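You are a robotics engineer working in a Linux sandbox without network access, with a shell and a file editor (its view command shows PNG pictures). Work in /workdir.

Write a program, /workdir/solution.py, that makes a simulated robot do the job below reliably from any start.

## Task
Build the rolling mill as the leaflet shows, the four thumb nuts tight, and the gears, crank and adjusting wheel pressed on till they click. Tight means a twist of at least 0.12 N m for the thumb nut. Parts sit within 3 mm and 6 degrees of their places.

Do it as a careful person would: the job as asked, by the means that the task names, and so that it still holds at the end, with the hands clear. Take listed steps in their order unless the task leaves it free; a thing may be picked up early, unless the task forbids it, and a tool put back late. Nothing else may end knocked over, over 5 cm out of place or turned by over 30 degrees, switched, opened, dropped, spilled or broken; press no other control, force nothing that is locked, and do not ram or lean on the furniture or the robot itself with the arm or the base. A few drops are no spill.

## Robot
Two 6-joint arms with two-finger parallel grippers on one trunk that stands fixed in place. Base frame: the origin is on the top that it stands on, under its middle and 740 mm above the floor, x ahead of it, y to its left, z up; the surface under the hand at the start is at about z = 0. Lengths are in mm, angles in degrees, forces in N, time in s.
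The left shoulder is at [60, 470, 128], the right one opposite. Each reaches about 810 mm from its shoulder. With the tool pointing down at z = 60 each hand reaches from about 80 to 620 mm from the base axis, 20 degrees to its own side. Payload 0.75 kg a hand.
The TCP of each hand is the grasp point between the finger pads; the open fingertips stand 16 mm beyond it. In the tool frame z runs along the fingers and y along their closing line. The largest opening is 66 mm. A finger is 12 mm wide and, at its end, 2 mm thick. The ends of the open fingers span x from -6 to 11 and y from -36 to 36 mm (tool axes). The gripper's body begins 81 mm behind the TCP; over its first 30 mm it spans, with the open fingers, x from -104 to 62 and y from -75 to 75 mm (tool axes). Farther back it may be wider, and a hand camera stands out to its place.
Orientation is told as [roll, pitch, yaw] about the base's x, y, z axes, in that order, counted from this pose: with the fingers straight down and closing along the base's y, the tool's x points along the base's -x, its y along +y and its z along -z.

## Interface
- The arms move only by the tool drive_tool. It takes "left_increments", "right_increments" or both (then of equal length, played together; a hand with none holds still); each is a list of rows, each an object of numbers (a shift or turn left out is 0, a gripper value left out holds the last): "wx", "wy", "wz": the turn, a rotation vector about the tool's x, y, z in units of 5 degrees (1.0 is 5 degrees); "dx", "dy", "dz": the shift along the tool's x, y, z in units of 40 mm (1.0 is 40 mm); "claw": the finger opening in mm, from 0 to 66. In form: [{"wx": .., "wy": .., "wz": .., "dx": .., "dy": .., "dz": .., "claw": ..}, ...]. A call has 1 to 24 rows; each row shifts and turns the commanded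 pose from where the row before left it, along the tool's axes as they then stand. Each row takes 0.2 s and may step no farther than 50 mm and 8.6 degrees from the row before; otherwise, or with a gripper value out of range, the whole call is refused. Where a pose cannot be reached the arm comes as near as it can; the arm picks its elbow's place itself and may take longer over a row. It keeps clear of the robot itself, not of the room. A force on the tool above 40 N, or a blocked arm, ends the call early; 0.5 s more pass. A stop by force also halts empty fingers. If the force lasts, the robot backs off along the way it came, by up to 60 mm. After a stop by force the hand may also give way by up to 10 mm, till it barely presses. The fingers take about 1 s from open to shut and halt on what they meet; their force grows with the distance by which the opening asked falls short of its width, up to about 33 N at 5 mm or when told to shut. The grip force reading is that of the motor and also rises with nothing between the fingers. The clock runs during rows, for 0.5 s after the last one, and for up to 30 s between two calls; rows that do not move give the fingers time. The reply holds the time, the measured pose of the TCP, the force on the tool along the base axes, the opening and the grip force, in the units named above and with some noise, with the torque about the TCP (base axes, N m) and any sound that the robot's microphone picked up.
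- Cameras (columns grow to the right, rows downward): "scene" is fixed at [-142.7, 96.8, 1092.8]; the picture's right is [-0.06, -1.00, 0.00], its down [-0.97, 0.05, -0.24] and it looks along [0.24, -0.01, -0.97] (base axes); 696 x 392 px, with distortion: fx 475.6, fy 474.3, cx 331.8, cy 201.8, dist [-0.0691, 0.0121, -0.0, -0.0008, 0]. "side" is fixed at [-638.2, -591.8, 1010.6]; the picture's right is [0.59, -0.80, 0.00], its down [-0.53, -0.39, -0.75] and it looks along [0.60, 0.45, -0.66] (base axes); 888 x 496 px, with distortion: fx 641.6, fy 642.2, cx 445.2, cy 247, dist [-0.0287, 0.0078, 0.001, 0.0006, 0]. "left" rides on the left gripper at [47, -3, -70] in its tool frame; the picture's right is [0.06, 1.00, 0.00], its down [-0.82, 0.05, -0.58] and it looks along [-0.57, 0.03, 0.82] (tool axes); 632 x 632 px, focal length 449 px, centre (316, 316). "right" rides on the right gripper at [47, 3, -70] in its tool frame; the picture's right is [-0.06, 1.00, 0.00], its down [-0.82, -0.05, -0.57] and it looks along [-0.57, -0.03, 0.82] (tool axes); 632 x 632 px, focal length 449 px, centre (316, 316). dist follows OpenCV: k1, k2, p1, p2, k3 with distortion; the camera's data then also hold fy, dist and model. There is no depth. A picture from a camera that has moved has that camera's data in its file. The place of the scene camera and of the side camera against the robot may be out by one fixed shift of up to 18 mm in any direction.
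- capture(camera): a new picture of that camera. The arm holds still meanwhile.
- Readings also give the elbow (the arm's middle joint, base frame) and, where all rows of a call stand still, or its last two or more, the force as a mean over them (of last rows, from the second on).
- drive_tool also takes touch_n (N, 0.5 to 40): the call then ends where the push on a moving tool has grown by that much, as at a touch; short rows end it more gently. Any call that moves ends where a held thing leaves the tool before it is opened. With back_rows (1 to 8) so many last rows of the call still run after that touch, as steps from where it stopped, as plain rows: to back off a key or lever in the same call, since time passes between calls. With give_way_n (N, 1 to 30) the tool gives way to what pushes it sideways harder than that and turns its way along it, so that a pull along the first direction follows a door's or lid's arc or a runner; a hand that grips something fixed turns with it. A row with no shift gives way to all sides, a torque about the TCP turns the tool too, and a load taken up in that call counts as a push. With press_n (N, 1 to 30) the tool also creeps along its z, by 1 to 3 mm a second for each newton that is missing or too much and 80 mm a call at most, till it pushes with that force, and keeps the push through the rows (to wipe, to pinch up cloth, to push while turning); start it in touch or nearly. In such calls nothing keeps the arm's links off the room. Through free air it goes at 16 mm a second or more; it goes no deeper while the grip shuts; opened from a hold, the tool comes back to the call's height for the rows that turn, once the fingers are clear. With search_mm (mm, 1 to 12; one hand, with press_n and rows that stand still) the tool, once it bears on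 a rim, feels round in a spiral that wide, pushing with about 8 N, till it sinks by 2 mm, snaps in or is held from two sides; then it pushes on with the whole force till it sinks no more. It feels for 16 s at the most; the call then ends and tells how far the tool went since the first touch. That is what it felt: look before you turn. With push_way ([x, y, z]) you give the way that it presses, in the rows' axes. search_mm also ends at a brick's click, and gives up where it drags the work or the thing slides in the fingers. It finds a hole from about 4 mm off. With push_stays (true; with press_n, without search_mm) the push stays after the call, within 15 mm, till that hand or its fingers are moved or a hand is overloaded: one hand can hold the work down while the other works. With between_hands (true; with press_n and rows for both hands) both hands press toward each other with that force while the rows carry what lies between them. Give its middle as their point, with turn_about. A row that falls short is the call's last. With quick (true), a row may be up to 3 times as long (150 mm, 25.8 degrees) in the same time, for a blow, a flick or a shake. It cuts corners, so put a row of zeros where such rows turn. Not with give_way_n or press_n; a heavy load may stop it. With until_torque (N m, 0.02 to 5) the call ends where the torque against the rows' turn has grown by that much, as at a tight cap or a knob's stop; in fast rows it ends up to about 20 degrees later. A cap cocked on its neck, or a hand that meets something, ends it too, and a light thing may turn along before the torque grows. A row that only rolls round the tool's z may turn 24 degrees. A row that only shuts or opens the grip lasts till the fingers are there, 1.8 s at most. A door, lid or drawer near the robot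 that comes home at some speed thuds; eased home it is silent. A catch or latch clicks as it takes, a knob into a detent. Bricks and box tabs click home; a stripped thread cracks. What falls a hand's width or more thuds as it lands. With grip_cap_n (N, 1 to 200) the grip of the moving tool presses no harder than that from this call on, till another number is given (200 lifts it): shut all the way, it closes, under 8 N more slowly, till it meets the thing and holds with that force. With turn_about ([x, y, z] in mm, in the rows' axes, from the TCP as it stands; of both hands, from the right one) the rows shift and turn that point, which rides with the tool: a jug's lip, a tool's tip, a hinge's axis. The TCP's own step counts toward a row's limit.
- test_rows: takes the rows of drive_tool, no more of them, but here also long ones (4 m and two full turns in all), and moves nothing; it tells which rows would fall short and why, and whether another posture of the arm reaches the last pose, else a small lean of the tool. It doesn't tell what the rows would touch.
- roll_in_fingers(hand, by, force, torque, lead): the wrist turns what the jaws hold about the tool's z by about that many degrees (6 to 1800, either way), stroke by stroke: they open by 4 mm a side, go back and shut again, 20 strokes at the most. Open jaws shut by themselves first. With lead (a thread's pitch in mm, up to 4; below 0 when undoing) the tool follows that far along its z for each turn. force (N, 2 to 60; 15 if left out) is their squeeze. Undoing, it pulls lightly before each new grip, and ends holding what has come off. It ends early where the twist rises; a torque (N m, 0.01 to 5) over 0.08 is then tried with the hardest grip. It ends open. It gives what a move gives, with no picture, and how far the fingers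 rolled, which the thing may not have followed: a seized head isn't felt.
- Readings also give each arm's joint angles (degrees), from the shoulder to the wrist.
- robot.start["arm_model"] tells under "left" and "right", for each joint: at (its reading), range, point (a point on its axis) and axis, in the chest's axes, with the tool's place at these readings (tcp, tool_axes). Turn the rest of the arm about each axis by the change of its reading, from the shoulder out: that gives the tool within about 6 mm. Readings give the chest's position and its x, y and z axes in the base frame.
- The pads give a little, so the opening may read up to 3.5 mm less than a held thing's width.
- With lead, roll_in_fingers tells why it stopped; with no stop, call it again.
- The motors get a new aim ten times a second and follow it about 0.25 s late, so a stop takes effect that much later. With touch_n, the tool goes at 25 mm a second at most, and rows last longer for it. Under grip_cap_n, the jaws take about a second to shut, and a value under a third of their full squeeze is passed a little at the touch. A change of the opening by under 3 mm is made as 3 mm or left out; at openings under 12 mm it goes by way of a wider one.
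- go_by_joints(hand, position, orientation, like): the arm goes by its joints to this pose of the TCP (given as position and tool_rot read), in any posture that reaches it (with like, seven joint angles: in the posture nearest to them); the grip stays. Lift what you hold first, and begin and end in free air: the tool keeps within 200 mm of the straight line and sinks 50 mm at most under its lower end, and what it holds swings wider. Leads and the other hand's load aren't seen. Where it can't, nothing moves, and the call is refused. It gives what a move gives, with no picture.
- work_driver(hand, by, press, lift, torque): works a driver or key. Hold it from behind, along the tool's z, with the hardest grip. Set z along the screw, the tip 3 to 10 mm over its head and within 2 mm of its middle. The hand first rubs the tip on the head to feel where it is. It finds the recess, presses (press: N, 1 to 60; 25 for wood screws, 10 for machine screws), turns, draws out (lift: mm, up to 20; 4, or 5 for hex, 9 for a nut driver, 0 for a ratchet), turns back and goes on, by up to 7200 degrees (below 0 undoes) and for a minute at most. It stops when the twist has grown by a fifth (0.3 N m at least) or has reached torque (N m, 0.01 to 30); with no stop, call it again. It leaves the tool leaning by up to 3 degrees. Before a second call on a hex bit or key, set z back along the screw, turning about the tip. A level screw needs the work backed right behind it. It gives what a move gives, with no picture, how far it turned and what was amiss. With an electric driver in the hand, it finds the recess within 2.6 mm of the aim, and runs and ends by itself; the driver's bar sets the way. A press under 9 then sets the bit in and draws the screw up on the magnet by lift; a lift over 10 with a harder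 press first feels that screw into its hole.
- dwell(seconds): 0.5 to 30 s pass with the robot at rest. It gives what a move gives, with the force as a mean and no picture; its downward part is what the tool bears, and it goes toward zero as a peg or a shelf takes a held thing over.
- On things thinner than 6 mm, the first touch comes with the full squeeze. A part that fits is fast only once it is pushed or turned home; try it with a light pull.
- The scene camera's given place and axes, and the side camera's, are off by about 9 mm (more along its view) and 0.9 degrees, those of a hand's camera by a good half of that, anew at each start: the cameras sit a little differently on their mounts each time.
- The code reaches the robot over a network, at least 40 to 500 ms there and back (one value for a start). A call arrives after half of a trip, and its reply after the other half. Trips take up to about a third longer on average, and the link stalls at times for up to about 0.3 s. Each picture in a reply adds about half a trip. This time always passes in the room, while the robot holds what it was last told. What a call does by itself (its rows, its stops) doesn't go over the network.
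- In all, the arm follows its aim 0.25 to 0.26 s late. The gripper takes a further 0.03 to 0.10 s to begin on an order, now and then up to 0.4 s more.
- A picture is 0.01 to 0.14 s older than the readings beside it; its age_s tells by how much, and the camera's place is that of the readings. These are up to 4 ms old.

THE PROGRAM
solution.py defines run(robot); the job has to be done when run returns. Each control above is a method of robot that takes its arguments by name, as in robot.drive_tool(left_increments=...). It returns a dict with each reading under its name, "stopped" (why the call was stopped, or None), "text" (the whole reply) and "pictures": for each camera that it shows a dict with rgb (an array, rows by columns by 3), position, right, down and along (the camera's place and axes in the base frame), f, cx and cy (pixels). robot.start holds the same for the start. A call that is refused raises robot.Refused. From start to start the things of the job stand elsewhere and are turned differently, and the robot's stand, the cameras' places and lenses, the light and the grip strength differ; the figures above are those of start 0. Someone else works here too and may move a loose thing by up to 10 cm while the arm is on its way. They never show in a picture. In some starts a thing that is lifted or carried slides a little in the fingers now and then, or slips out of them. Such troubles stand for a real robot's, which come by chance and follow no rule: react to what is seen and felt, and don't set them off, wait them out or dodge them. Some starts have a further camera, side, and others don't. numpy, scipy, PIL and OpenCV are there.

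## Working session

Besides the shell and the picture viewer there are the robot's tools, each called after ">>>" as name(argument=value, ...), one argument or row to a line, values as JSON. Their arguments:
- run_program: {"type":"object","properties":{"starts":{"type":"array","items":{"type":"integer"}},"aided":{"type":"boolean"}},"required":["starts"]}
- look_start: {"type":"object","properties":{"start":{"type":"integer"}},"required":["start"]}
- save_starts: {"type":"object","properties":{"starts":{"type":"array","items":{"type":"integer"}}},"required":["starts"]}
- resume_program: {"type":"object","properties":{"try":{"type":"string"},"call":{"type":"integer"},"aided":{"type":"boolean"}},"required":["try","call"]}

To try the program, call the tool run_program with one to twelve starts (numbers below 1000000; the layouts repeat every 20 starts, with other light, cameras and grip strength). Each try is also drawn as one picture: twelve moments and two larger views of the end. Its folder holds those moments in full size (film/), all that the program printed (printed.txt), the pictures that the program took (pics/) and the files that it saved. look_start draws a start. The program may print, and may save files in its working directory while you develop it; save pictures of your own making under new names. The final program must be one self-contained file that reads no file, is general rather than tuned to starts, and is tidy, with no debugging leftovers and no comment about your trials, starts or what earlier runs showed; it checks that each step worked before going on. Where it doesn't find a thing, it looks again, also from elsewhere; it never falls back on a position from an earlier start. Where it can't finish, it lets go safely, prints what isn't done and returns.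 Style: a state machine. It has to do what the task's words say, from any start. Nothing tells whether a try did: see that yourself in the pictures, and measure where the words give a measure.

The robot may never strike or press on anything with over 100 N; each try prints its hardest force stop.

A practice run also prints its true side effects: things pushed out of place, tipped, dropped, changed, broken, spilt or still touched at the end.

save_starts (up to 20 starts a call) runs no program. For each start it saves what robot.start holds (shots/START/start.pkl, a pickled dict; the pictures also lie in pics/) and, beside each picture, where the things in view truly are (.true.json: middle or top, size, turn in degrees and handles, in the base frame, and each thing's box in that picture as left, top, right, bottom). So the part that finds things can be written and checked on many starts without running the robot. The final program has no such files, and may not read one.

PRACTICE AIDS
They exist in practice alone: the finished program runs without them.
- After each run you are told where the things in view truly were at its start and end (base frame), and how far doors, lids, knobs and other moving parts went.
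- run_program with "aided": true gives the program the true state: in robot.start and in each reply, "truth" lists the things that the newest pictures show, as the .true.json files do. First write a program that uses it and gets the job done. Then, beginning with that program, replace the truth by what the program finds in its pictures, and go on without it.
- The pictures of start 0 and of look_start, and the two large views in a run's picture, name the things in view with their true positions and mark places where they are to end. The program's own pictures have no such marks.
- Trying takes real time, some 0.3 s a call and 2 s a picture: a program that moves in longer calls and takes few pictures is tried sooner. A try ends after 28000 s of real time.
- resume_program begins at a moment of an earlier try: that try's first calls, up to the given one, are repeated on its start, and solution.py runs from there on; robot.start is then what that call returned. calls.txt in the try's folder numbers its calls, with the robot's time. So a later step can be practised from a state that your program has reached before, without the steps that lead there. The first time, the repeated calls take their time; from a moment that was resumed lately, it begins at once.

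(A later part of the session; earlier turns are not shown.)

```bash
cd /workdir; sed -n 1,270p src/90_machine*
```

```text
# ---------------------------------------------------------------- the state machine

HELD_DOUBT = spread(1.5, 0.4, 1.5, 1.5, 3.0, 1.5)
SEATED_DOUBT = spread(0.5, 0.5, 1.5, 0.7, 0.7, 0.7)
LEEWAY = {"lay": (2.5, 2.5), "screw": (2.5, 2.5), "press": (2.5, 4.5), "rest": (9, 3)}  # across and along the seat's axis
FULL_ROLL = 160
BINDING, TIGHT = 0.16, 0.24  # N m; a reading of the twist includes up to 0.1 of the wrist's friction
HARDEST_PUSH = 34.0
PATIENCE = 8


class Assembly:
    """Takes the leaflet's steps in order.  Each state is a method that returns the next one.

    survey > choose > reach > grasp > carry > align > insert > release > check > choose ... > finish
    A nut goes from insert by screw, rounds of stroke, lift and regrip, and tighten to release.
    A push fit goes by press, a gear by shift_grip before that, and one that sticks by wriggle.
    A part that has fallen over goes from grasp, and a nut that is upside down from insert and
    turn_over, by set_upright and put_down back to search.
    A setback in any state leads to recover, from there back into the step, to put_down or to
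    search, and to give_up if a step has too many.
    """

    def __init__(self, robot):
        self.robot, self.bench, self.steps = robot, Bench(robot), leaflet()
        self.hand = self.bench.hands["left"]
        self.part = self.grip = self.seat = self.origin = None
        self.setbacks, self.rounds, self.tried = 0, 0, []
        self.surveyed = self.bound = self.fast = False

    def run(self, state):
        while state is not None:
            try:
                state = state()
            except (Setback, self.robot.Refused) as setback:
                print(f"Setback in {state.__name__}: {setback}")
                self.setbacks += 1
                state = self.recover if self.setbacks <= PATIENCE else self.give_up

    # -------- planning

    @property
    def step(self):
        return self.steps[0]

    def use(self, hand):
        if hand is not self.hand:
            self.bench.park(self.hand)
        self.hand = hand

    def awkwardness(self, hand, poses, width, but=None, roll=0):
        """How crowded some poses of a hand are, how nearly they straighten elbow and wrist, and how far they twist the wrist."""
        cost = sum(self.bench.crowding(hand, pose, hand.hull(width), but) for pose in poses)
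        if np.isinf(cost):
            return cost
        postures = np.array([hand.posture(pose) for pose in poses])
        cost += np.sum(np.maximum([36, 45] - np.abs(postures[:, [2, 4]]), 0) ** 2 / [10, 40])
        return cost + np.sum((postures[0, [3, 5]] - [0, hand.joints.sign * roll]) ** 2) / 1600

    def sweep(self, hand):
        """The ends of the longest range over which a hand's wrist may roll at the step's seat."""
        rolls = np.arange(-FULL_ROLL, FULL_ROLL + 1, 20)
        angles = hand.joints.solve(self.bench.frame.pose @ self.step.seat @ DOWNWARD @ shift(z=-FINGERTIP), False)
        if angles is None:
            raise Setback(f"a post is out of the {hand.side} arm's reach")
        postures = [np.r_[(angles - hand.joints.local)[:5], hand.joints.sign * roll] for roll in rolls]
        gaps = self.bench.clearances(hand, postures, BODY)[:, 1:].min(axis=1)
        clear = gaps >= min(6, np.median(gaps))
        runs = [rolls[list(run)] for free, run in itertools.groupby(range(len(rolls)), clear.__getitem__) if free]
        return max(runs, key=len)[[0, -1]]

    def best_seat(self, hand, grip):
        """Of the step's equal seats, the one that suits a grip best, and its awkwardness."""
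        step, options = self.step, []
        roll = self.sweep(hand)[0] + 15 if step.manner == "screw" else 0
        for seat in (step.seat @ spin for spin in alike(step.kind)):
            poses = [self.bench.frame.pose @ seat @ shift(z=height) @ grip for height in (step.early, step.reach + 8)]
            options.append((self.awkwardness(hand, poses, HOLDS[step.kind].width + 8, self.part, roll), seat))
        return min(options, key=lambda option: option[0])

    def risk(self, hand, part, grip):
        """How far the open fingers would run into things beside a fallen part, and how often this grip has been tried."""
        tool, hull = part.pose @ grip.pose, hand.hull(min(grip.width + 8, 66))
        postures = [hand.posture(shift(*height * rise(tool)) @ tool) for height in (0, 5, 12, 24, 40, 55, 70)]
        if any(posture is None for posture in postures):
            return np.inf
        gaps = np.minimum(self.bench.clearances(hand, postures, hull).min(axis=0),
                          self.bench.clearances(hand, postures[-3:], hand.hull(66)).max(axis=0))
        gaps[1] += TRAY_FLOOR + 1 - min(part.kind.shape.lowest(part.pose), TRAY_FLOOR)
        again = sum(gap < 8 and angle < 20 for gap, angle in (apart(tool, other) for other in self.tried))
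        return 60 * np.sum(np.maximum(1.5 - gaps, 0) ** 2) + 400 * again

    def picks(self, pose, fallen, seat_costs):
        """The grips on the step's part as it lies, each with what it costs to bring the part where it is to go."""
        kind, detour = self.step.kind, min(cost for cost, _ in seat_costs) + 250 + 500 * len(self.tried)
        if not fallen or tilt_of(pose) < 22:
            for spin, (cost, upright) in itertools.product(alike(kind), seat_costs):
                yield cost, Grip(spin @ upright, HOLDS[kind].width)
        for grip in righting_grips(kind, pose) if fallen else ():
            yield detour + best_rest(kind, grip.pose)[0], grip

    def best_pick(self, hand):
        """The loose part of the step's kind that suits a hand best, and the grip on it; None if it reaches none."""
        loose = self.bench.loose(self.step.kind)
        seat_costs = [(self.best_seat(hand, upright)[0], upright) for upright in HOLDS[self.step.kind].grips()]
        for parts in ([part for part in loose if part.parent is self.bench.frame or part.fallen and len(self.tried) < 6], loose):
            options = [(cost + self.awkwardness(hand, [part.pose @ grip.pose], grip.width + 14, part)
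                        + (self.risk(hand, part, grip) if part.fallen else 0), part, grip)
                       for part in parts for cost, grip in self.picks(part.pose, part.fallen, seat_costs)]
            cost, *pick = min(options, key=lambda option: option[0], default=(np.inf,))
            if np.isfinite(cost):
                return pick
        return None

    # -------- where the part is

    @property
    def lift_way(self):
        """The way along which the part is approached and lifted."""
        return self.origin[:3, 2] if tilt_of(self.origin) > 60 and not self.grip.righting else rise(self.origin @ self.grip.pose)

    def before_grip(self, height):
        """The tool's pose so far short of its grip on the part."""
        return shift(*height * self.lift_way) @ self.part.pose @ self.grip.pose

    def before_seat(self, height):
        """The tool's pose that holds the part so far short of its seat."""
        return self.bench.frame.pose @ self.seat @ shift(z=height) @ inverse(self.part.local)

    def off_seat(self):
        """Where the part is, in its seat's axes."""
        return to_twist(inverse(self.bench.frame.pose @ self.seat) @ self.part.pose)

    def before_nut(self, height):
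        """The tool's pose, rolled back for a stroke, so far short of its grip on the nut on its thread."""
        return self.bench.frame.pose @ self.seat @ shift(z=max(self.off_seat()[2] - 3, 1) + height) @ self.grip.pose

    @property
    def way(self):
        return -(self.bench.frame.pose @ self.seat)[:3, 2]

    @property
    def guided(self):
        """Whether the part is on its posts or its shaft."""
        if self.seat is None or self.part not in self.bench.things:
            return False
        return np.hypot(*self.off_seat()[:2]) < (20 if self.step.manner == "press" else 12) and self.off_seat()[2] < self.step.reach + 2

    @property
    def gripped(self):
        return -5 < self.hand.width - self.grip.width < 2.5

    @property
    def held_doubt(self):
        return carried(self.grip.pose) @ HELD_DOUBT @ carried(self.grip.pose).T

    def lost(self, why):
        self.bench.forget(self.part)
        return Setback(f"the {self.part.kind.name} {why}")

    def spot(self):
        """A new look at the part where it lies."""
        if not self.bench.sight(self.bench.view(self.hand), self.hand, self.part, self.part.lying(PUSHED_DOUBT)):
            raise self.lost("is not where it was")

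    def feel(self, view):
        """Sees how the part lies in the fingers, where it may have slid."""
        self.part.fade(1.0, 0.05 * self.held_doubt)
        if not (self.gripped and self.bench.sight(view, self.hand, self.part, 6 * self.held_doubt)):
            raise Setback(f"the {self.part.kind.name} is not seen in the fingers")

    def watch(self):
        """A new look at the held part and at the mill."""
        view = self.bench.view(self.hand)
        self.feel(view)
        self.bench.sight_mill(view, self.hand)

    def lean(self, force):
        """Pushes with a force in the seat's axes, from the point on its axis that the part has reached."""
        posture = self.hand.posture(self.before_seat(self.off_seat()[2]), self.hand.wanted)
        self.hand.bear((self.bench.frame.pose @ self.seat)[:3, :3] @ force, posture)

    # -------- states: fetching a part

    def survey(self):
        """Finds the frame and the parts, and learns each arm's errors."""
        for side in ("right", "left"):
            self.use(self.bench.hands[side])
            self.bench.calibrate(self.hand)
            self.bench.take_stock(self.hand)
        self.surveyed = True
        return self.search

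    def search(self):
        """Looks for missing parts, from new sides after each setback."""
        bench = self.bench
        for spot in bench.lookouts():
            if not any(map(bench.missing, STOCK)):
                break
            self.use(bench.hands["left" if spot[1] > 0 else "right"])
            bench.look_for_strays(self.hand, spot, self.setbacks)
        bench.tumbled &= any(map(bench.missing, STOCK))
        return self.choose

    def choose(self):
        """Picks the part for the next step and the way to grip it."""
        self.part, self.seat, self.fast = None, None, False
        if not self.steps:
            return self.finish
        hand = self.bench.hands[self.step.side]
        pick = self.best_pick(hand)
        if pick is None and self.step.manner == "screw":
            self.steps.insert(0, handover("right" if hand.side == "left" else "left"))
            return self.choose
        if pick is None:
            raise Setback(f"there is no {self.step.kind.name} within reach")
        self.use(hand)
        self.part, self.grip = pick
        self.origin = self.part.pose
        if self.part.fallen:
            self.tried.append(self.origin @ self.grip.pose)
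        return self.reach if len(self.tried) <= PATIENCE + 2 else self.give_up

    def reach(self):
        """Brings the open fingers down round the part, looking again on the way."""
        bench, hand, part = self.bench, self.hand, self.part
        bench.travel(hand, bench.roomiest(hand, [self.before_grip(height) for height in (70, 55, 44, 36)], 66), 66)
        part.fade(1.0, part.lying(spread(2, 2, 0, 0, 0, 3)))
        self.spot()
        hand.grip(min(self.grip.width + (9 if part.fallen else 14), 66))
        hand.glide(self.before_grip(30), step=8)
        hand.creep([self.before_grip(23)])
        self.spot()
        hand.creep([self.before_grip(height) for height in (16, 9, 4, 0)])
        return self.grasp

    def grasp(self):
        """Shuts the fingers on the part, lifts it, and sees how it lies in them."""
        hand, part = self.hand, self.part
        hand.grip(0)
        if not self.gripped:
            raise self.lost("is not between the fingers")
        self.origin, hand.held, hand.heard = part.pose, part, ""
        part.attach(hand.tool, inverse(self.grip.pose), self.held_doubt)
        hand.glide(shift(*30 * self.lift_way) @ hand.tool.pose)
        hand.tool.fade(0.7, 0.5 * SLACK_DOUBT)
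        self.feel(self.bench.view(hand))
        return self.set_upright if self.grip.righting else self.carry

    def set_upright(self):
        """Finds a free place where a fallen part can be set down nearer to upright, and be taken again with ease."""
        hand, kind, grip = self.hand, self.part.kind, inverse(self.part.local)
        rest = best_rest(kind, grip)[1]
        lying = toppled(kind, rest)
        picks = self.picks(lying, True, [(0, upright) for upright in HOLDS[kind].grips()])
        sequels = sorted(picks, key=lambda pick: pick[0])[:10]

        def cost(place):
            again = min(later + self.awkwardness(hand, [raised(place @ lying @ other.pose, 20)], 66) for later, other in sequels)
            return again + self.awkwardness(hand, [raised(place @ rest @ grip, z) for z in (6, 42)], hand.width)

        places = [shift(x, y * hand.joints.sign) @ turn(Z, angle) for x, y in CLEARINGS for angle in range(0, 360, 20)]
        self.origin = min(places, key=cost) @ rest
        return self.put_down

    # -------- states: building it in

    def carry(self):
        """Takes the part to just before its place."""
        bench, hand = self.bench, self.hand
```

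```bash
cd /workdir; sed -n 271,510p src/90_machine*
```

```text
        self.seat, self.rounds = self.best_seat(hand, inverse(self.part.local))[1], 0
        bench.travel(hand, bench.roomiest(hand, [self.before_seat(self.step.reach + spare) for spare in (28, 22, 16, 11, 6)]))
        return self.align

    def align(self):
        """Lines the part up as it advances to just before its guide."""
        hand, stroke = self.hand, self.step.stroke
        for tries_left in (3, 2, 1, 0):
            for gaps in ((78, 56, 36, 22, 16, 12), (9, 6, 3.5, 1.2)):
                self.watch()
                hand.creep([self.before_seat(stroke + gap) for gap in gaps if stroke + gap < self.off_seat()[2] - 1])
            if np.hypot(*self.off_seat()[:2]) < 1.1 or not tries_left:
                return self.insert
            hand.glide(self.before_seat(stroke + 20), step=8, learn=0)

    def insert(self):
        """Slides the part along its guide to its seat."""
        hand, step = self.hand, self.step
        hand.feed(self.before_seat(step.stroke - 6 if step.manner == "screw" else step.early), self.way)
        if step.manner == "press" and hand.clicked:
            return self.press
        self.watch()
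        if step.manner == "screw" and self.off_seat()[2] < step.stroke - 3.5:
            return self.turn_over
        depth, state = {"screw": (step.stroke + 2, self.screw), "press": (5, self.press)}.get(
            step.manner, (step.early + 4, self.release))
        if self.off_seat()[2] < depth:
            return self.shift_grip if step.kind is GEAR else state
        if step.manner == "press" and self.rounds < 3:
            return self.wriggle
        raise Setback(f"the {step.kind.name} is held up on its way in")

    def turn_over(self):
        """Draws off a nut that passes over its thread, as it does when it is upside down."""
        self.hand.glide(self.before_seat(self.step.reach + 12), step=6, learn=0)
        self.part.attach(self.hand.tool, self.part.local @ NUT_OVER, self.held_doubt)
        self.grip, self.seat, self.part.fallen = Grip(inverse(self.part.local), self.grip.width, True), None, True
        return self.set_upright

    def wriggle(self):
        """Frees a part that sticks on its shaft: pushes straight, then leans to each side in turn."""
        height, self.rounds = self.off_seat()[2], self.rounds + 1
        for force in ((0, 0, -2), (0, 0, -4), (2, 0, -5), (-2, 0, -5), (0, 2, -5), (0, -2, -5)):
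            self.lean(force)
            if self.hand.clicked or self.off_seat()[2] < height - 2.5:
                self.lean((0, 0, 0))
                return self.insert
        self.hand.relax()
        raise Setback(f"the {self.step.kind.name} sticks on its shaft")

    def shift_grip(self):
        """Moves the fingertips from a gear's rim to its face, where they neither slip nor meet the blocks."""
        hand, height = self.hand, self.off_seat()[2]
        hand.relax()
        hand.grip(HOLDS[GEAR].width + 8)
        self.part.local = self.part.local @ shift(z=HOLDS[GEAR].tip - GEAR_FACE)
        hand.glide(self.before_seat(height + 19), step=6, learn=0)
        hand.creep([self.before_seat(height + gap) for gap in (14, 10, 6.5, 3.5)])
        hand.grip(HUB_WIDTH + 2.5)
        hand.feed(self.before_seat(0), self.way)
        return self.press

    def press(self):
        """Pushes harder and harder till the part clicks home, but not on once the mill gives way."""
        hand = self.hand
        for force in range(2, 40, 2):
            off = self.off_seat()
            if hand.clicked or -hand.felt @ self.way > HARDEST_PUSH or off[2] < -4.5 or np.hypot(*off[:2]) > 9:
                break
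            self.lean((0, 0, -force))
        hand.relax()
        self.fast = hand.clicked
        if not self.fast:
            raise Setback(f"the {self.part.kind.name} does not click")
        return self.release

    def screw(self):
        """Leaves the nut to its thread."""
        self.hand.bear(1.5 * self.way)
        self.part.attach(self.bench.frame, self.seat @ shift(z=self.off_seat()[2]), SEATED_DOUBT)
        self.hand.held = None
        return self.stroke

    def stroke(self):
        """Turns the nut till the wrist is at its end or the nut binds; slowly where it may."""
        hand, self.rounds = self.hand, self.rounds + 1
        if self.rounds > 16:
            self.rounds = 0
            raise Setback("the thumb nut does not come tight")
        pace = 8 if self.off_seat()[2] < 2.4 else 24
        self.bound = "torque" in (hand.roll(self.sweep(hand)[1] - hand.rolled, pace, until_torque=BINDING) or "")
        return self.lift

    def lift(self):
        """Opens the fingers and takes them up off the nut."""
        hand = self.hand
        hand.grip(HOLDS[NUT].width + 12)
        hand.rest()
        hand.glide(raised(hand.tool.pose, 16), learn=0)
        hand.tool.fade(0.7, 0.5 * SLACK_DOUBT)
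        return self.regrip

    def regrip(self):
        """Rolls the hand back above the nut, sees how far that has got, and takes it again."""
        bench, hand = self.bench, self.hand
        bench.travel(hand, self.before_nut(22), claw=HOLDS[NUT].width + 12)
        view = bench.view(hand)
        self.part.fade(1.0, spread(0.1, 0.1, 1.5, 0.1, 0.1, 0))
        bench.sight_mill(view, hand)
        if not bench.sight(view, hand, self.part, 9 * SEATED_DOUBT) or np.hypot(*self.off_seat()[:2]) > 3:
            return self.check
        hand.creep([self.before_nut(height) for height in (15, 8, 3.5, 0)])
        hand.grip(0)
        if not self.gripped:
            raise Setback("the thumb nut is not between the fingers")
        return self.tighten if self.bound else self.stroke

    def tighten(self):
        """Twists a nut that has bound as hard as the pads can, which they do only as they climb a ridge of it."""
        hand, proofs = self.hand, 0
        for _ in range(14):
            hand.roll(4.5, 2)
            proofs += hand.twist > TIGHT
            self.fast = proofs > 1 and self.off_seat()[2] < 3
            if self.fast:
                return self.release
        return self.stroke

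    def release(self):
        """Lets go of the part, and backs the fingers off along its guide."""
        hand, part, step = self.hand, self.part, self.step
        height = self.off_seat()[2]
        if hand.held:
            if step.manner != "press":
                hand.relax()
            stays = step.manner in ("screw", "press") and not self.fast
            part.attach(self.bench.frame, self.seat @ shift(z=height * stays), SEATED_DOUBT)
        hand.held, part.fallen = None, False
        hand.grip(HOLDS[part.kind].width + 10)
        hand.glide(shift(*-max(step.reach + 8 - height, 20) * self.way) @ hand.tool.pose)
        hand.tool.fade(0.7, 0.5 * SLACK_DOUBT)
        return self.check

    def check(self):
        """Sees that the part sits in its place; a click or a tight twist counts for more than a poor picture."""
        part, manner = self.part, self.step.manner
        self.hand.grip(66)
        seen = self.bench.inspect(self.hand, part, 9 * SEATED_DOUBT) and self.off_seat()[2] > -6
        off, (across, along) = self.off_seat(), LEEWAY[manner]
        placed = seen and np.hypot(*off[:2]) < across and abs(off[2]) < along
        if self.fast:
            if not placed:
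                part.attach(self.bench.frame, self.seat, SEATED_DOUBT)
        elif not seen:
            raise self.lost("is not seen in its place")
        elif not placed or manner in ("screw", "press"):
            raise Setback(f"the {part.kind.name} is not home")
        part.built_in, self.setbacks, self.tried = manner != "rest", 0, []
        self.steps.pop(0)
        return self.choose

    def finish(self):
        self.bench.park(self.hand)
        print("The rolling mill is built.")

    # -------- states: setbacks

    def recover(self):
        """Backs the hand off; then goes on with the part that it still holds, or sees where that has got to."""
        bench, hand, part = self.bench, self.hand, self.part
        hand.rest()
        if hand.held and self.guided:
            self.fast = self.step.manner == "press" and hand.clicked
            if self.fast or not self.gripped:
                return self.release
        if hand.held and not self.gripped:
            hand.held = None
            bench.forget(part)
        if hand.held is None and hand.width < 60:
            hand.grip(min(max(hand.width, 22) + 10, 66))
        if hand.held and self.guided:
            hand.glide(self.before_seat(self.step.reach + 12), step=6, learn=0)
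        elif hand.tool.pose[2, 3] < 220:
            hand.glide(shift(*25 * (-hand.tool.pose[:3, 2])) @ hand.tool.pose)
        if not self.surveyed:
            return self.survey
        unsure = bench.frame_moved
        if unsure:
            bench.calibrate(hand)
        if hand.held and self.grip.righting:
            return self.set_upright
        if hand.held:
            return self.carry if self.setbacks % 3 else self.put_down
        if self.guided and self.step.manner == "screw" and not self.fast:
            return self.regrip
        return self.check if self.guided and (unsure or self.fast) else self.search

    def put_down(self):
        """Sets the held part on its new place, or back where it came from."""
        hand, part, up = self.hand, self.part, self.lift_way
        place = self.origin @ inverse(part.local)
        self.bench.travel(hand, shift(*36 * up) @ place)
        hand.creep([shift(*height * up) @ place for height in (24, 14)])
        hand.feed(shift(*-2 * up) @ place, -up)
        hand.relax()
        hand.grip(min(hand.width + 12, 66))
        hand.held = None
        part.attach(None, self.origin, RESTING_DOUBT)
        if part.fallen:
            self.bench.forget(part)
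        hand.glide(shift(*40 * up) @ place)
        return self.search

    def give_up(self):
        """Lets go safely, takes the hand clear, and tells what is left to do."""
        hand = self.hand
        hand.rest()
        with contextlib.suppress(Setback, self.robot.Refused):
            if hand.held and self.gripped:
                if self.guided:
                    hand.glide(self.before_seat(self.step.reach + 12), step=6, learn=0)
                self.put_down()
        with contextlib.suppress(Setback, self.robot.Refused):
            hand.grip(min(hand.width + 12, 66))
            hand.glide(hand.tool.pose @ shift(z=-25))
            self.bench.park(hand)
        left = [step.kind.name for step in self.steps if step.manner != "rest"]
        print("Not done: " + ", ".join(left) if left else "The rolling mill is built, but the arm is not parked.")


def run(robot):
    assembly = Assembly(robot)
    assembly.run(assembly.survey)
```

```bash
cd /workdir; cat src/00_head.py src/10_geometry.py src/30_parts.py src/50_belief.py
```

```text
"""Builds the rolling mill of the leaflet with two soft-jointed arms.

Every thing is found by fitting its edges in the hand cameras' pictures.  One Kalman filter holds
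the things' poses together with the errors of the arms and cameras, so each part is aimed at its
place as the hand that holds it sees both.  A state machine takes the leaflet's steps in order and
checks each before the next.  Lengths are in mm, angles in degrees, forces in N.
"""

import contextlib
import dataclasses
import functools
import itertools

import cv2
import numpy as np
from scipy.spatial.transform import Rotation


# ---------------------------------------------------------------- geometry

X, Y, Z = np.eye(3)


def dot(a, b):
    return np.einsum("...i,...i->...", a, b)


def cross(a, b):
    return a[..., [1, 2, 0]] * b[..., [2, 0, 1]] - a[..., [2, 0, 1]] * b[..., [1, 2, 0]]


def size(v):
    return np.sqrt(dot(v, v))


def unit(v):
    return v / np.maximum(size(v), 1e-9)[..., None]


def turn(axis, degrees):
    """A 4 x 4 turn about an axis through the origin."""
    pose = np.eye(4)
    pose[:3, :3] = cv2.Rodrigues(np.asarray(axis, float) * np.radians(degrees))[0]
    return pose


def shift(x=0.0, y=0.0, z=0.0):
    pose = np.eye(4)
    pose[:3, 3] = x, y, z
    return pose


def inverse(pose):
    back = np.eye(4)
    back[:3, :3] = pose[:3, :3].T
    back[:3, 3] = -pose[:3, :3].T @ pose[:3, 3]
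    return back


def apply(pose, points):
    return points @ pose[:3, :3].T + pose[:3, 3]


def from_twist(twist):
    """The pose for six numbers: a shift in mm and a rotation vector in degrees."""
    return shift(*twist[:3]) @ turn(twist[3:], 1.0)


def to_twist(pose):
    return np.r_[pose[:3, 3], Rotation.from_matrix(pose[:3, :3]).as_rotvec(degrees=True)]


def apart(a, b):
    """Distance and angle between two poses."""
    twist = to_twist(inverse(a) @ b)
    return np.linalg.norm(twist[:3]), np.linalg.norm(twist[3:])


def between(a, b, share):
    return a @ from_twist(share * to_twist(inverse(a) @ b))


def heading(pose):
    return np.degrees(np.arctan2(pose[1, 0], pose[0, 0]))


def tilt_of(pose):
    return np.degrees(np.arccos(np.clip(pose[2, 2], -1, 1)))


def wrapped(degrees, period=360.0):
    return (degrees + period / 2) % period - period / 2


def spread(*sigmas):
    return np.diag(np.square(np.array(sigmas, float)))


def carried(pose):
    """Takes a small twist in the axes of `pose` to the same motion in its parent's axes."""
    rot = pose[:3, :3]
    return np.block([[rot, np.radians(cross(pose[:3, 3], rot.T).T)], [np.zeros((3, 3)), rot]])


def raised(pose, height):
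    return shift(z=height) @ pose


# ---------------------------------------------------------------- the mill's parts
# Upright parts have their origin under their middle, rollers in the middle of the barrel.
# The frame's x runs along the rollers to the drive side; its nameplate faces -y.

POSTS = list(itertools.product((-40, 40), (-22, 22)))
POST_TOP = 145.2
LOWER_AXIS, UPPER_AXIS = 69.5, 102.55
YOKE_TOP = 136.0
NUT_SEAT = 137.0
TRAY_FLOOR = 6.0
HUB_WIDTH, GEAR_FACE = 21.1, 8.0
NUT_OVER = shift(z=14) @ turn(Y, 180)


def frame_shape(posts):
    shape = Shape(2.0)
    shape.box((-61.8, -54.8, 0), (61.8, 54.8, 10), rounding=1.3)
    shape.box((-51.3, -33.1, 6), (51.3, 33.1, 50), rounding=3.4, foot=0)
    shape.loop([(x, -33.2, z) for x, z in ((-35.2, 17.8), (35.2, 17.8), (35.2, 43.3), (-35.2, 43.3))])
    for x, y in itertools.product((-48, 48), (-44, 44)):
        shape.loop([(x + 6.26 * np.sin(a), y + 6.26 * np.cos(a), 17) for a in np.arange(6) * np.pi / 3])
        shape.rod(2, (x, y, 10), 7, 5.6, rims=(0, 0), weight=0)
    for x, y in posts:
        shape.rod(2, (x, y, 50), 82, 4, rims=(0, 0))
        shape.rod(2, (x, y, 132), POST_TOP - 132.7, 4, rims=(0, 0), weight=0.5)
        shape.ring(2, (x, y, POST_TOP), 3, weight=1.5)
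    return shape


def block_shape(height, notch_below, notch_above):
    shape = Shape()
    half, end, notch = 8.9, 29.85, 7.4
    shape.solid((-9, -notch - 1, notch * notch_below), (9, notch + 1, height - notch * notch_above))
    for side in (-1, 1):
        shape.solid((-9, min(side * notch, side * 30), 0), (9, max(side * notch, side * 30), height))
        shape.bore((0, side * 22, height - 1), 4.4, 1, 1.5)
        shape.bore((0, side * 22, 1), 4.4, -1, 1.5)
        for y in (-end, end):
            shape.line((side * half, y, 0), (side * half, y, height))
    for z, notched, arc, weight in ((0, notch_below, (0, 180), 0.6), (height, notch_above, (180, 360), 1.0)):
        for first, last in ((-end, -notch), (notch, end)) if notched else ((-end, end),):
            shape.loop([(-half, first, z), (half, first, z), (half, last, z), (-half, last, z)], weight=weight)
        for x in (-half, half) if notched else ():
            shape.ring(0, (x, 0, z), notch, arc)
    return shape


def roller_shape(tip):
    shape = Shape()
    shape.rod(0, (-29.5, 0, 0), 59, 15.9)
    shape.rod(0, (-52, 0, 0), 22.5, 7, rims=(1, 0))
    shape.rod(0, (29.5, 0, 0), 21.5, 7, rims=(0, 1))
    shape.rod(0, (51, 0, 0), tip - 51, 5, rims=(0, 1))
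    return shape


def groove_shape():
    shape = Shape()
    for x in (1.1, 7.1, 13.5, 16, 21.2, 24.5):
        shape.ring(0, (x, 0, 0), 15.9, (15, 165))
    return shape


def stub_shape():
    shape = Shape()
    shape.rod(0, (67, 0, 0), 14.5, 5, rims=(0, 1))
    return shape


def yoke_shape():
    shape = Shape()
    quarter = [(48.9, 29.9), (31.1, 29.9), (31.1, 14.9)]
    half = quarter + [(-x, y) for x, y in reversed(quarter)]
    corners = half + [(-x, -y) for x, y in half]
    shape.loop([(x, y, 0) for x, y in corners], weight=0.6)
    shape.loop([(x, y, 11.7) for x, y in corners])
    for x, y in corners:
        shape.line((x, y, 0), (x, y, 11.7))
    for x, y in POSTS:
        shape.bore((x, y, 10.8), 4.4, 1, 1.5)
        shape.bore((x, y, 1), 4.4, -1, 1.5)
    shape.solid((-32, -15, 0), (32, 15, 11.7))
    shape.solid((-49, -30, 0), (-31, 30, 11.7))
    shape.solid((31, -30, 0), (49, 30, 11.7))
    shape.rod(2, (0, 0, 11.7), 8.3, 10.3, rims=(0.5, 1))
    shape.rod(2, (0, 0, 20), 11.3, 4, rims=(0, 0))
    shape.ring(2, (0, 0, 32), 3.3)
    return shape


def nut_shape():
    shape = Shape(1.0)
    shape.rod(2, (0, 0, 0), 12.8, 10.45, rims=(0.5, 0))
    shape.ring(2, (0, 0, 14), 9.45)
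    shape.bore((0, 0, 12.7), 4.3, 1, 2)
    shape.ring(2, (0, 0, 0), 9.45, outward=-Z)
    shape.bore((0, 0, 1.3), 4.3, -1, 2)
    return shape


def add_hub(shape, foot, chamfer, bright):
    shape.rod(2, (0, 0, foot), 13.5 - foot, HUB_WIDTH / 2, rims=(0.5, 0.7))
    shape.ring(2, (0, 0, 14), 10, weight=0.7)
    shape.ring(2, (0, 0, 14), 5.2 + chamfer, weight=0.7)
    shape.ring(2, (0, 0, 14 - chamfer), 5.2, outward=Z, bright=bright, weight=1.2)
    shape.ring(2, (0, 0, 0.2), 5.5, outward=-Z, bright=-bright, weight=1.2)


def gear_shape():
    shape = Shape(1.0)
    shape.rod(2, (0, 0, 0), GEAR_FACE, 16.6, rims=(0, 0), weight=0)
    shape.ring(2, (0, 0, GEAR_FACE), 15.6, weight=0.6)
    shape.ring(2, (0, 0, 0), 15.6, outward=-Z, weight=0.8)
    add_hub(shape, GEAR_FACE, 0.5, -1)
    return shape


def crank_shape():
    shape = Shape(1.2)
    add_hub(shape, 0, 1.2, 0)
    shape.box((7, -6.9, 0), (54.7, 6.9, 6.6), rounding=1.0)
    shape.rod(2, (46.8, 0, 9), 40, 7.8, rims=(0, 0))
    shape.ring(2, (46.8, 0, 53.7), 5.5, weight=0.5)
    return shape


def wheel_shape():
    shape = Shape(1.2)
    shape.rod(2, (0, 0, 0), 13, 10, rims=(0, 0), weight=0)
    shape.rod(2, (0, 0, 13), 10, 21.85, rims=(0.7, 1))
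    shape.ring(2, (0, 0, 25.3), 20, weight=0.4)
    shape.ring(2, (0, 0, 0), 10, outward=-Z)
    shape.bore((0, 0, 0.3), 4.7, -1, 1.2)
    for angle in range(0, 360, 18):
        tick = apply(turn(Z, angle), np.array([(14, -0.45, 25.5), (18.3, -0.45, 25.5), (18.3, 0.45, 25.5), (14, 0.45, 25.5)]))
        shape.line(*tick[:2], outward=Z, bright=1)
        shape.line(*tick[2:], outward=Z, bright=1)
    return shape


def tray_shape(left, right, near, far):
    shape, rim = Shape(3.0), 6
    for x in (left, right - rim):
        shape.box((x, near, 0), (x + rim, far, 13), foot=0.3)
    for y in (near, far - rim):
        shape.box((left, y, 0), (right, y + rim, 13), foot=0.3)
    return shape


@dataclasses.dataclass(eq=False)
class Kind:
    """A sort of part: its looks, the turn after which they repeat, its weight, how high its origin rests, the
    score that a fit of it needs, and the tilt beyond which it is the same as at a smaller one."""
    name: str
    shape: Shape
    colour: str
    period: float
    weight: float = 0.0
    rest: float = 0.0
    least: float = 0.55
    steepest: float = 181


PLINTH = Kind("frame", frame_shape([]), "green", 360)
FRAME = Kind("frame", frame_shape(POSTS), "green", 360)
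BEARING = Kind("bottom bearing", block_shape(20, False, True), "copper", 180, 1.4)
SPACER = Kind("spacer bearing", block_shape(33, True, True), "brass", 180, 2.2, steepest=110)
PRESSURE = Kind("pressure block", block_shape(21, True, False), "grey", 180, 1.4)
PLAIN = Kind("plain roller", roller_shape(81.5), "grey", 360, 4.2, rest=16, least=0.45, steepest=35)
GROOVED = Kind("grooved roller", roller_shape(64.7), "grey", 360, 4.0, rest=16, least=0.45, steepest=35)
YOKE = Kind("yoke", yoke_shape(), "green", 180, 3.0)
NUT = Kind("thumb nut", nut_shape(), "brass", 0, 0.3, steepest=110)
GEAR = Kind("gear", gear_shape(), "grey", 0, 0.5, least=0.5)
CRANK = Kind("crank", crank_shape(), "red", 360, 0.6)
WHEEL = Kind("adjusting wheel", wheel_shape(), "black", 18, 0.4, least=0.47)
TOKENS = {GROOVED: (groove_shape(), 0.07), PLAIN: (stub_shape(), 0.3)}  # what tells the rollers apart, and the score it needs

COLOURS = {
    # bounds on the hue, the saturation, and the brightness against the picture's median
    "green": ((95, 180), (0.09, 9), (0, 9)),
    "red": ((-35, 35), (0.12, 9), (0, 9)),
    "copper": ((20, 62), (0.12, 9), (0, 9)),
    "brass": ((54, 100), (0.15, 9), (0, 9)),
    "grey": ((-181, 181), (0, 0.2), (0.3, 9)),
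    "black": ((-181, 181), (0, 0.3), (0, 1.2)),
}
# ---------------------------------------------------------------- what is believed

PICTURE_DOUBT = spread(0.15, 0.15, 0.25, 0.05, 0.05, 0.05)


class Belief:
    """A Kalman filter over a tree of poses: joints, tools, cameras, the frame and its parts."""

    def __init__(self):
        self.nodes = []
        self.doubt = np.zeros((0, 0))

    def enlist(self, node):
        self.nodes.append(node)
        self.doubt = np.pad(self.doubt, (0, 6))
        return slice(len(self.doubt) - 6, len(self.doubt))

    def rates(self, node):
        """How the state's errors move a node, as a twist in the base frame."""
        rates = np.zeros((6, len(self.doubt)))
        while node is not None:
            rates[:, node.slot] = node.own_rates()
            node = node.parent
        return rates

    def relation(self, camera, node):
        """The rates of a node's pose as a camera sees it, and the doubt of that pose and of a picture of it."""
        rates = carried(inverse(node.pose)) @ (self.rates(node) - self.rates(camera))
        lens = carried(inverse(node.pose) @ camera.pose)
        return rates, rates @ self.doubt @ rates.T, lens @ PICTURE_DOUBT @ lens.T

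    def learn(self, camera, node, fit):
        """Takes in what a fit tells about a node and the camera that saw it."""
        rates, known, noise = self.relation(camera, node)
        surprise = fit.pull - fit.information @ to_twist(inverse(fit.pose) @ node.pose)
        gain = self.doubt @ rates.T @ np.linalg.inv(np.eye(6) + fit.information @ (known + noise))
        change = gain @ surprise
        self.doubt = self.doubt - gain @ fit.information @ rates @ self.doubt
        self.doubt = (self.doubt + self.doubt.T) / 2
        for each in self.nodes:
            each.nudge(change[each.slot])


class Node:
    """A pose that is known only roughly, relative to a parent (None for the base frame)."""

    def __init__(self, belief, parent, local, doubt):
        self.belief = belief
        self.slot = belief.enlist(self)
        self.attach(parent, local, doubt)

    def attach(self, parent, local, doubt):
        self.parent, self.local = parent, local
        self.fade(0.0, doubt)

    def fade(self, kept, doubt):
        """Keeps only a share of what is known about this node, and adds a doubt."""
        self.belief.doubt[self.slot] *= kept
        self.belief.doubt[:, self.slot] *= kept
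        self.belief.doubt[self.slot, self.slot] += doubt

    @property
    def pose(self):
        return self.local if self.parent is None else self.parent.pose @ self.local

    def own_rates(self):
        return carried(self.pose)

    def nudge(self, twist):
        self.local = self.local @ from_twist(twist)


class Thing(Node):
    """The frame or one of its parts."""

    def __init__(self, belief, kind):
        super().__init__(belief, None, np.eye(4), np.zeros((6, 6)))
        self.kind = kind
        self.built_in = self.fallen = False

    def lying(self, doubt):
        """A doubt in the base frame's axes, in the thing's own."""
        back = np.kron(np.eye(2), self.pose[:3, :3].T)
        return back @ doubt @ back.T
```

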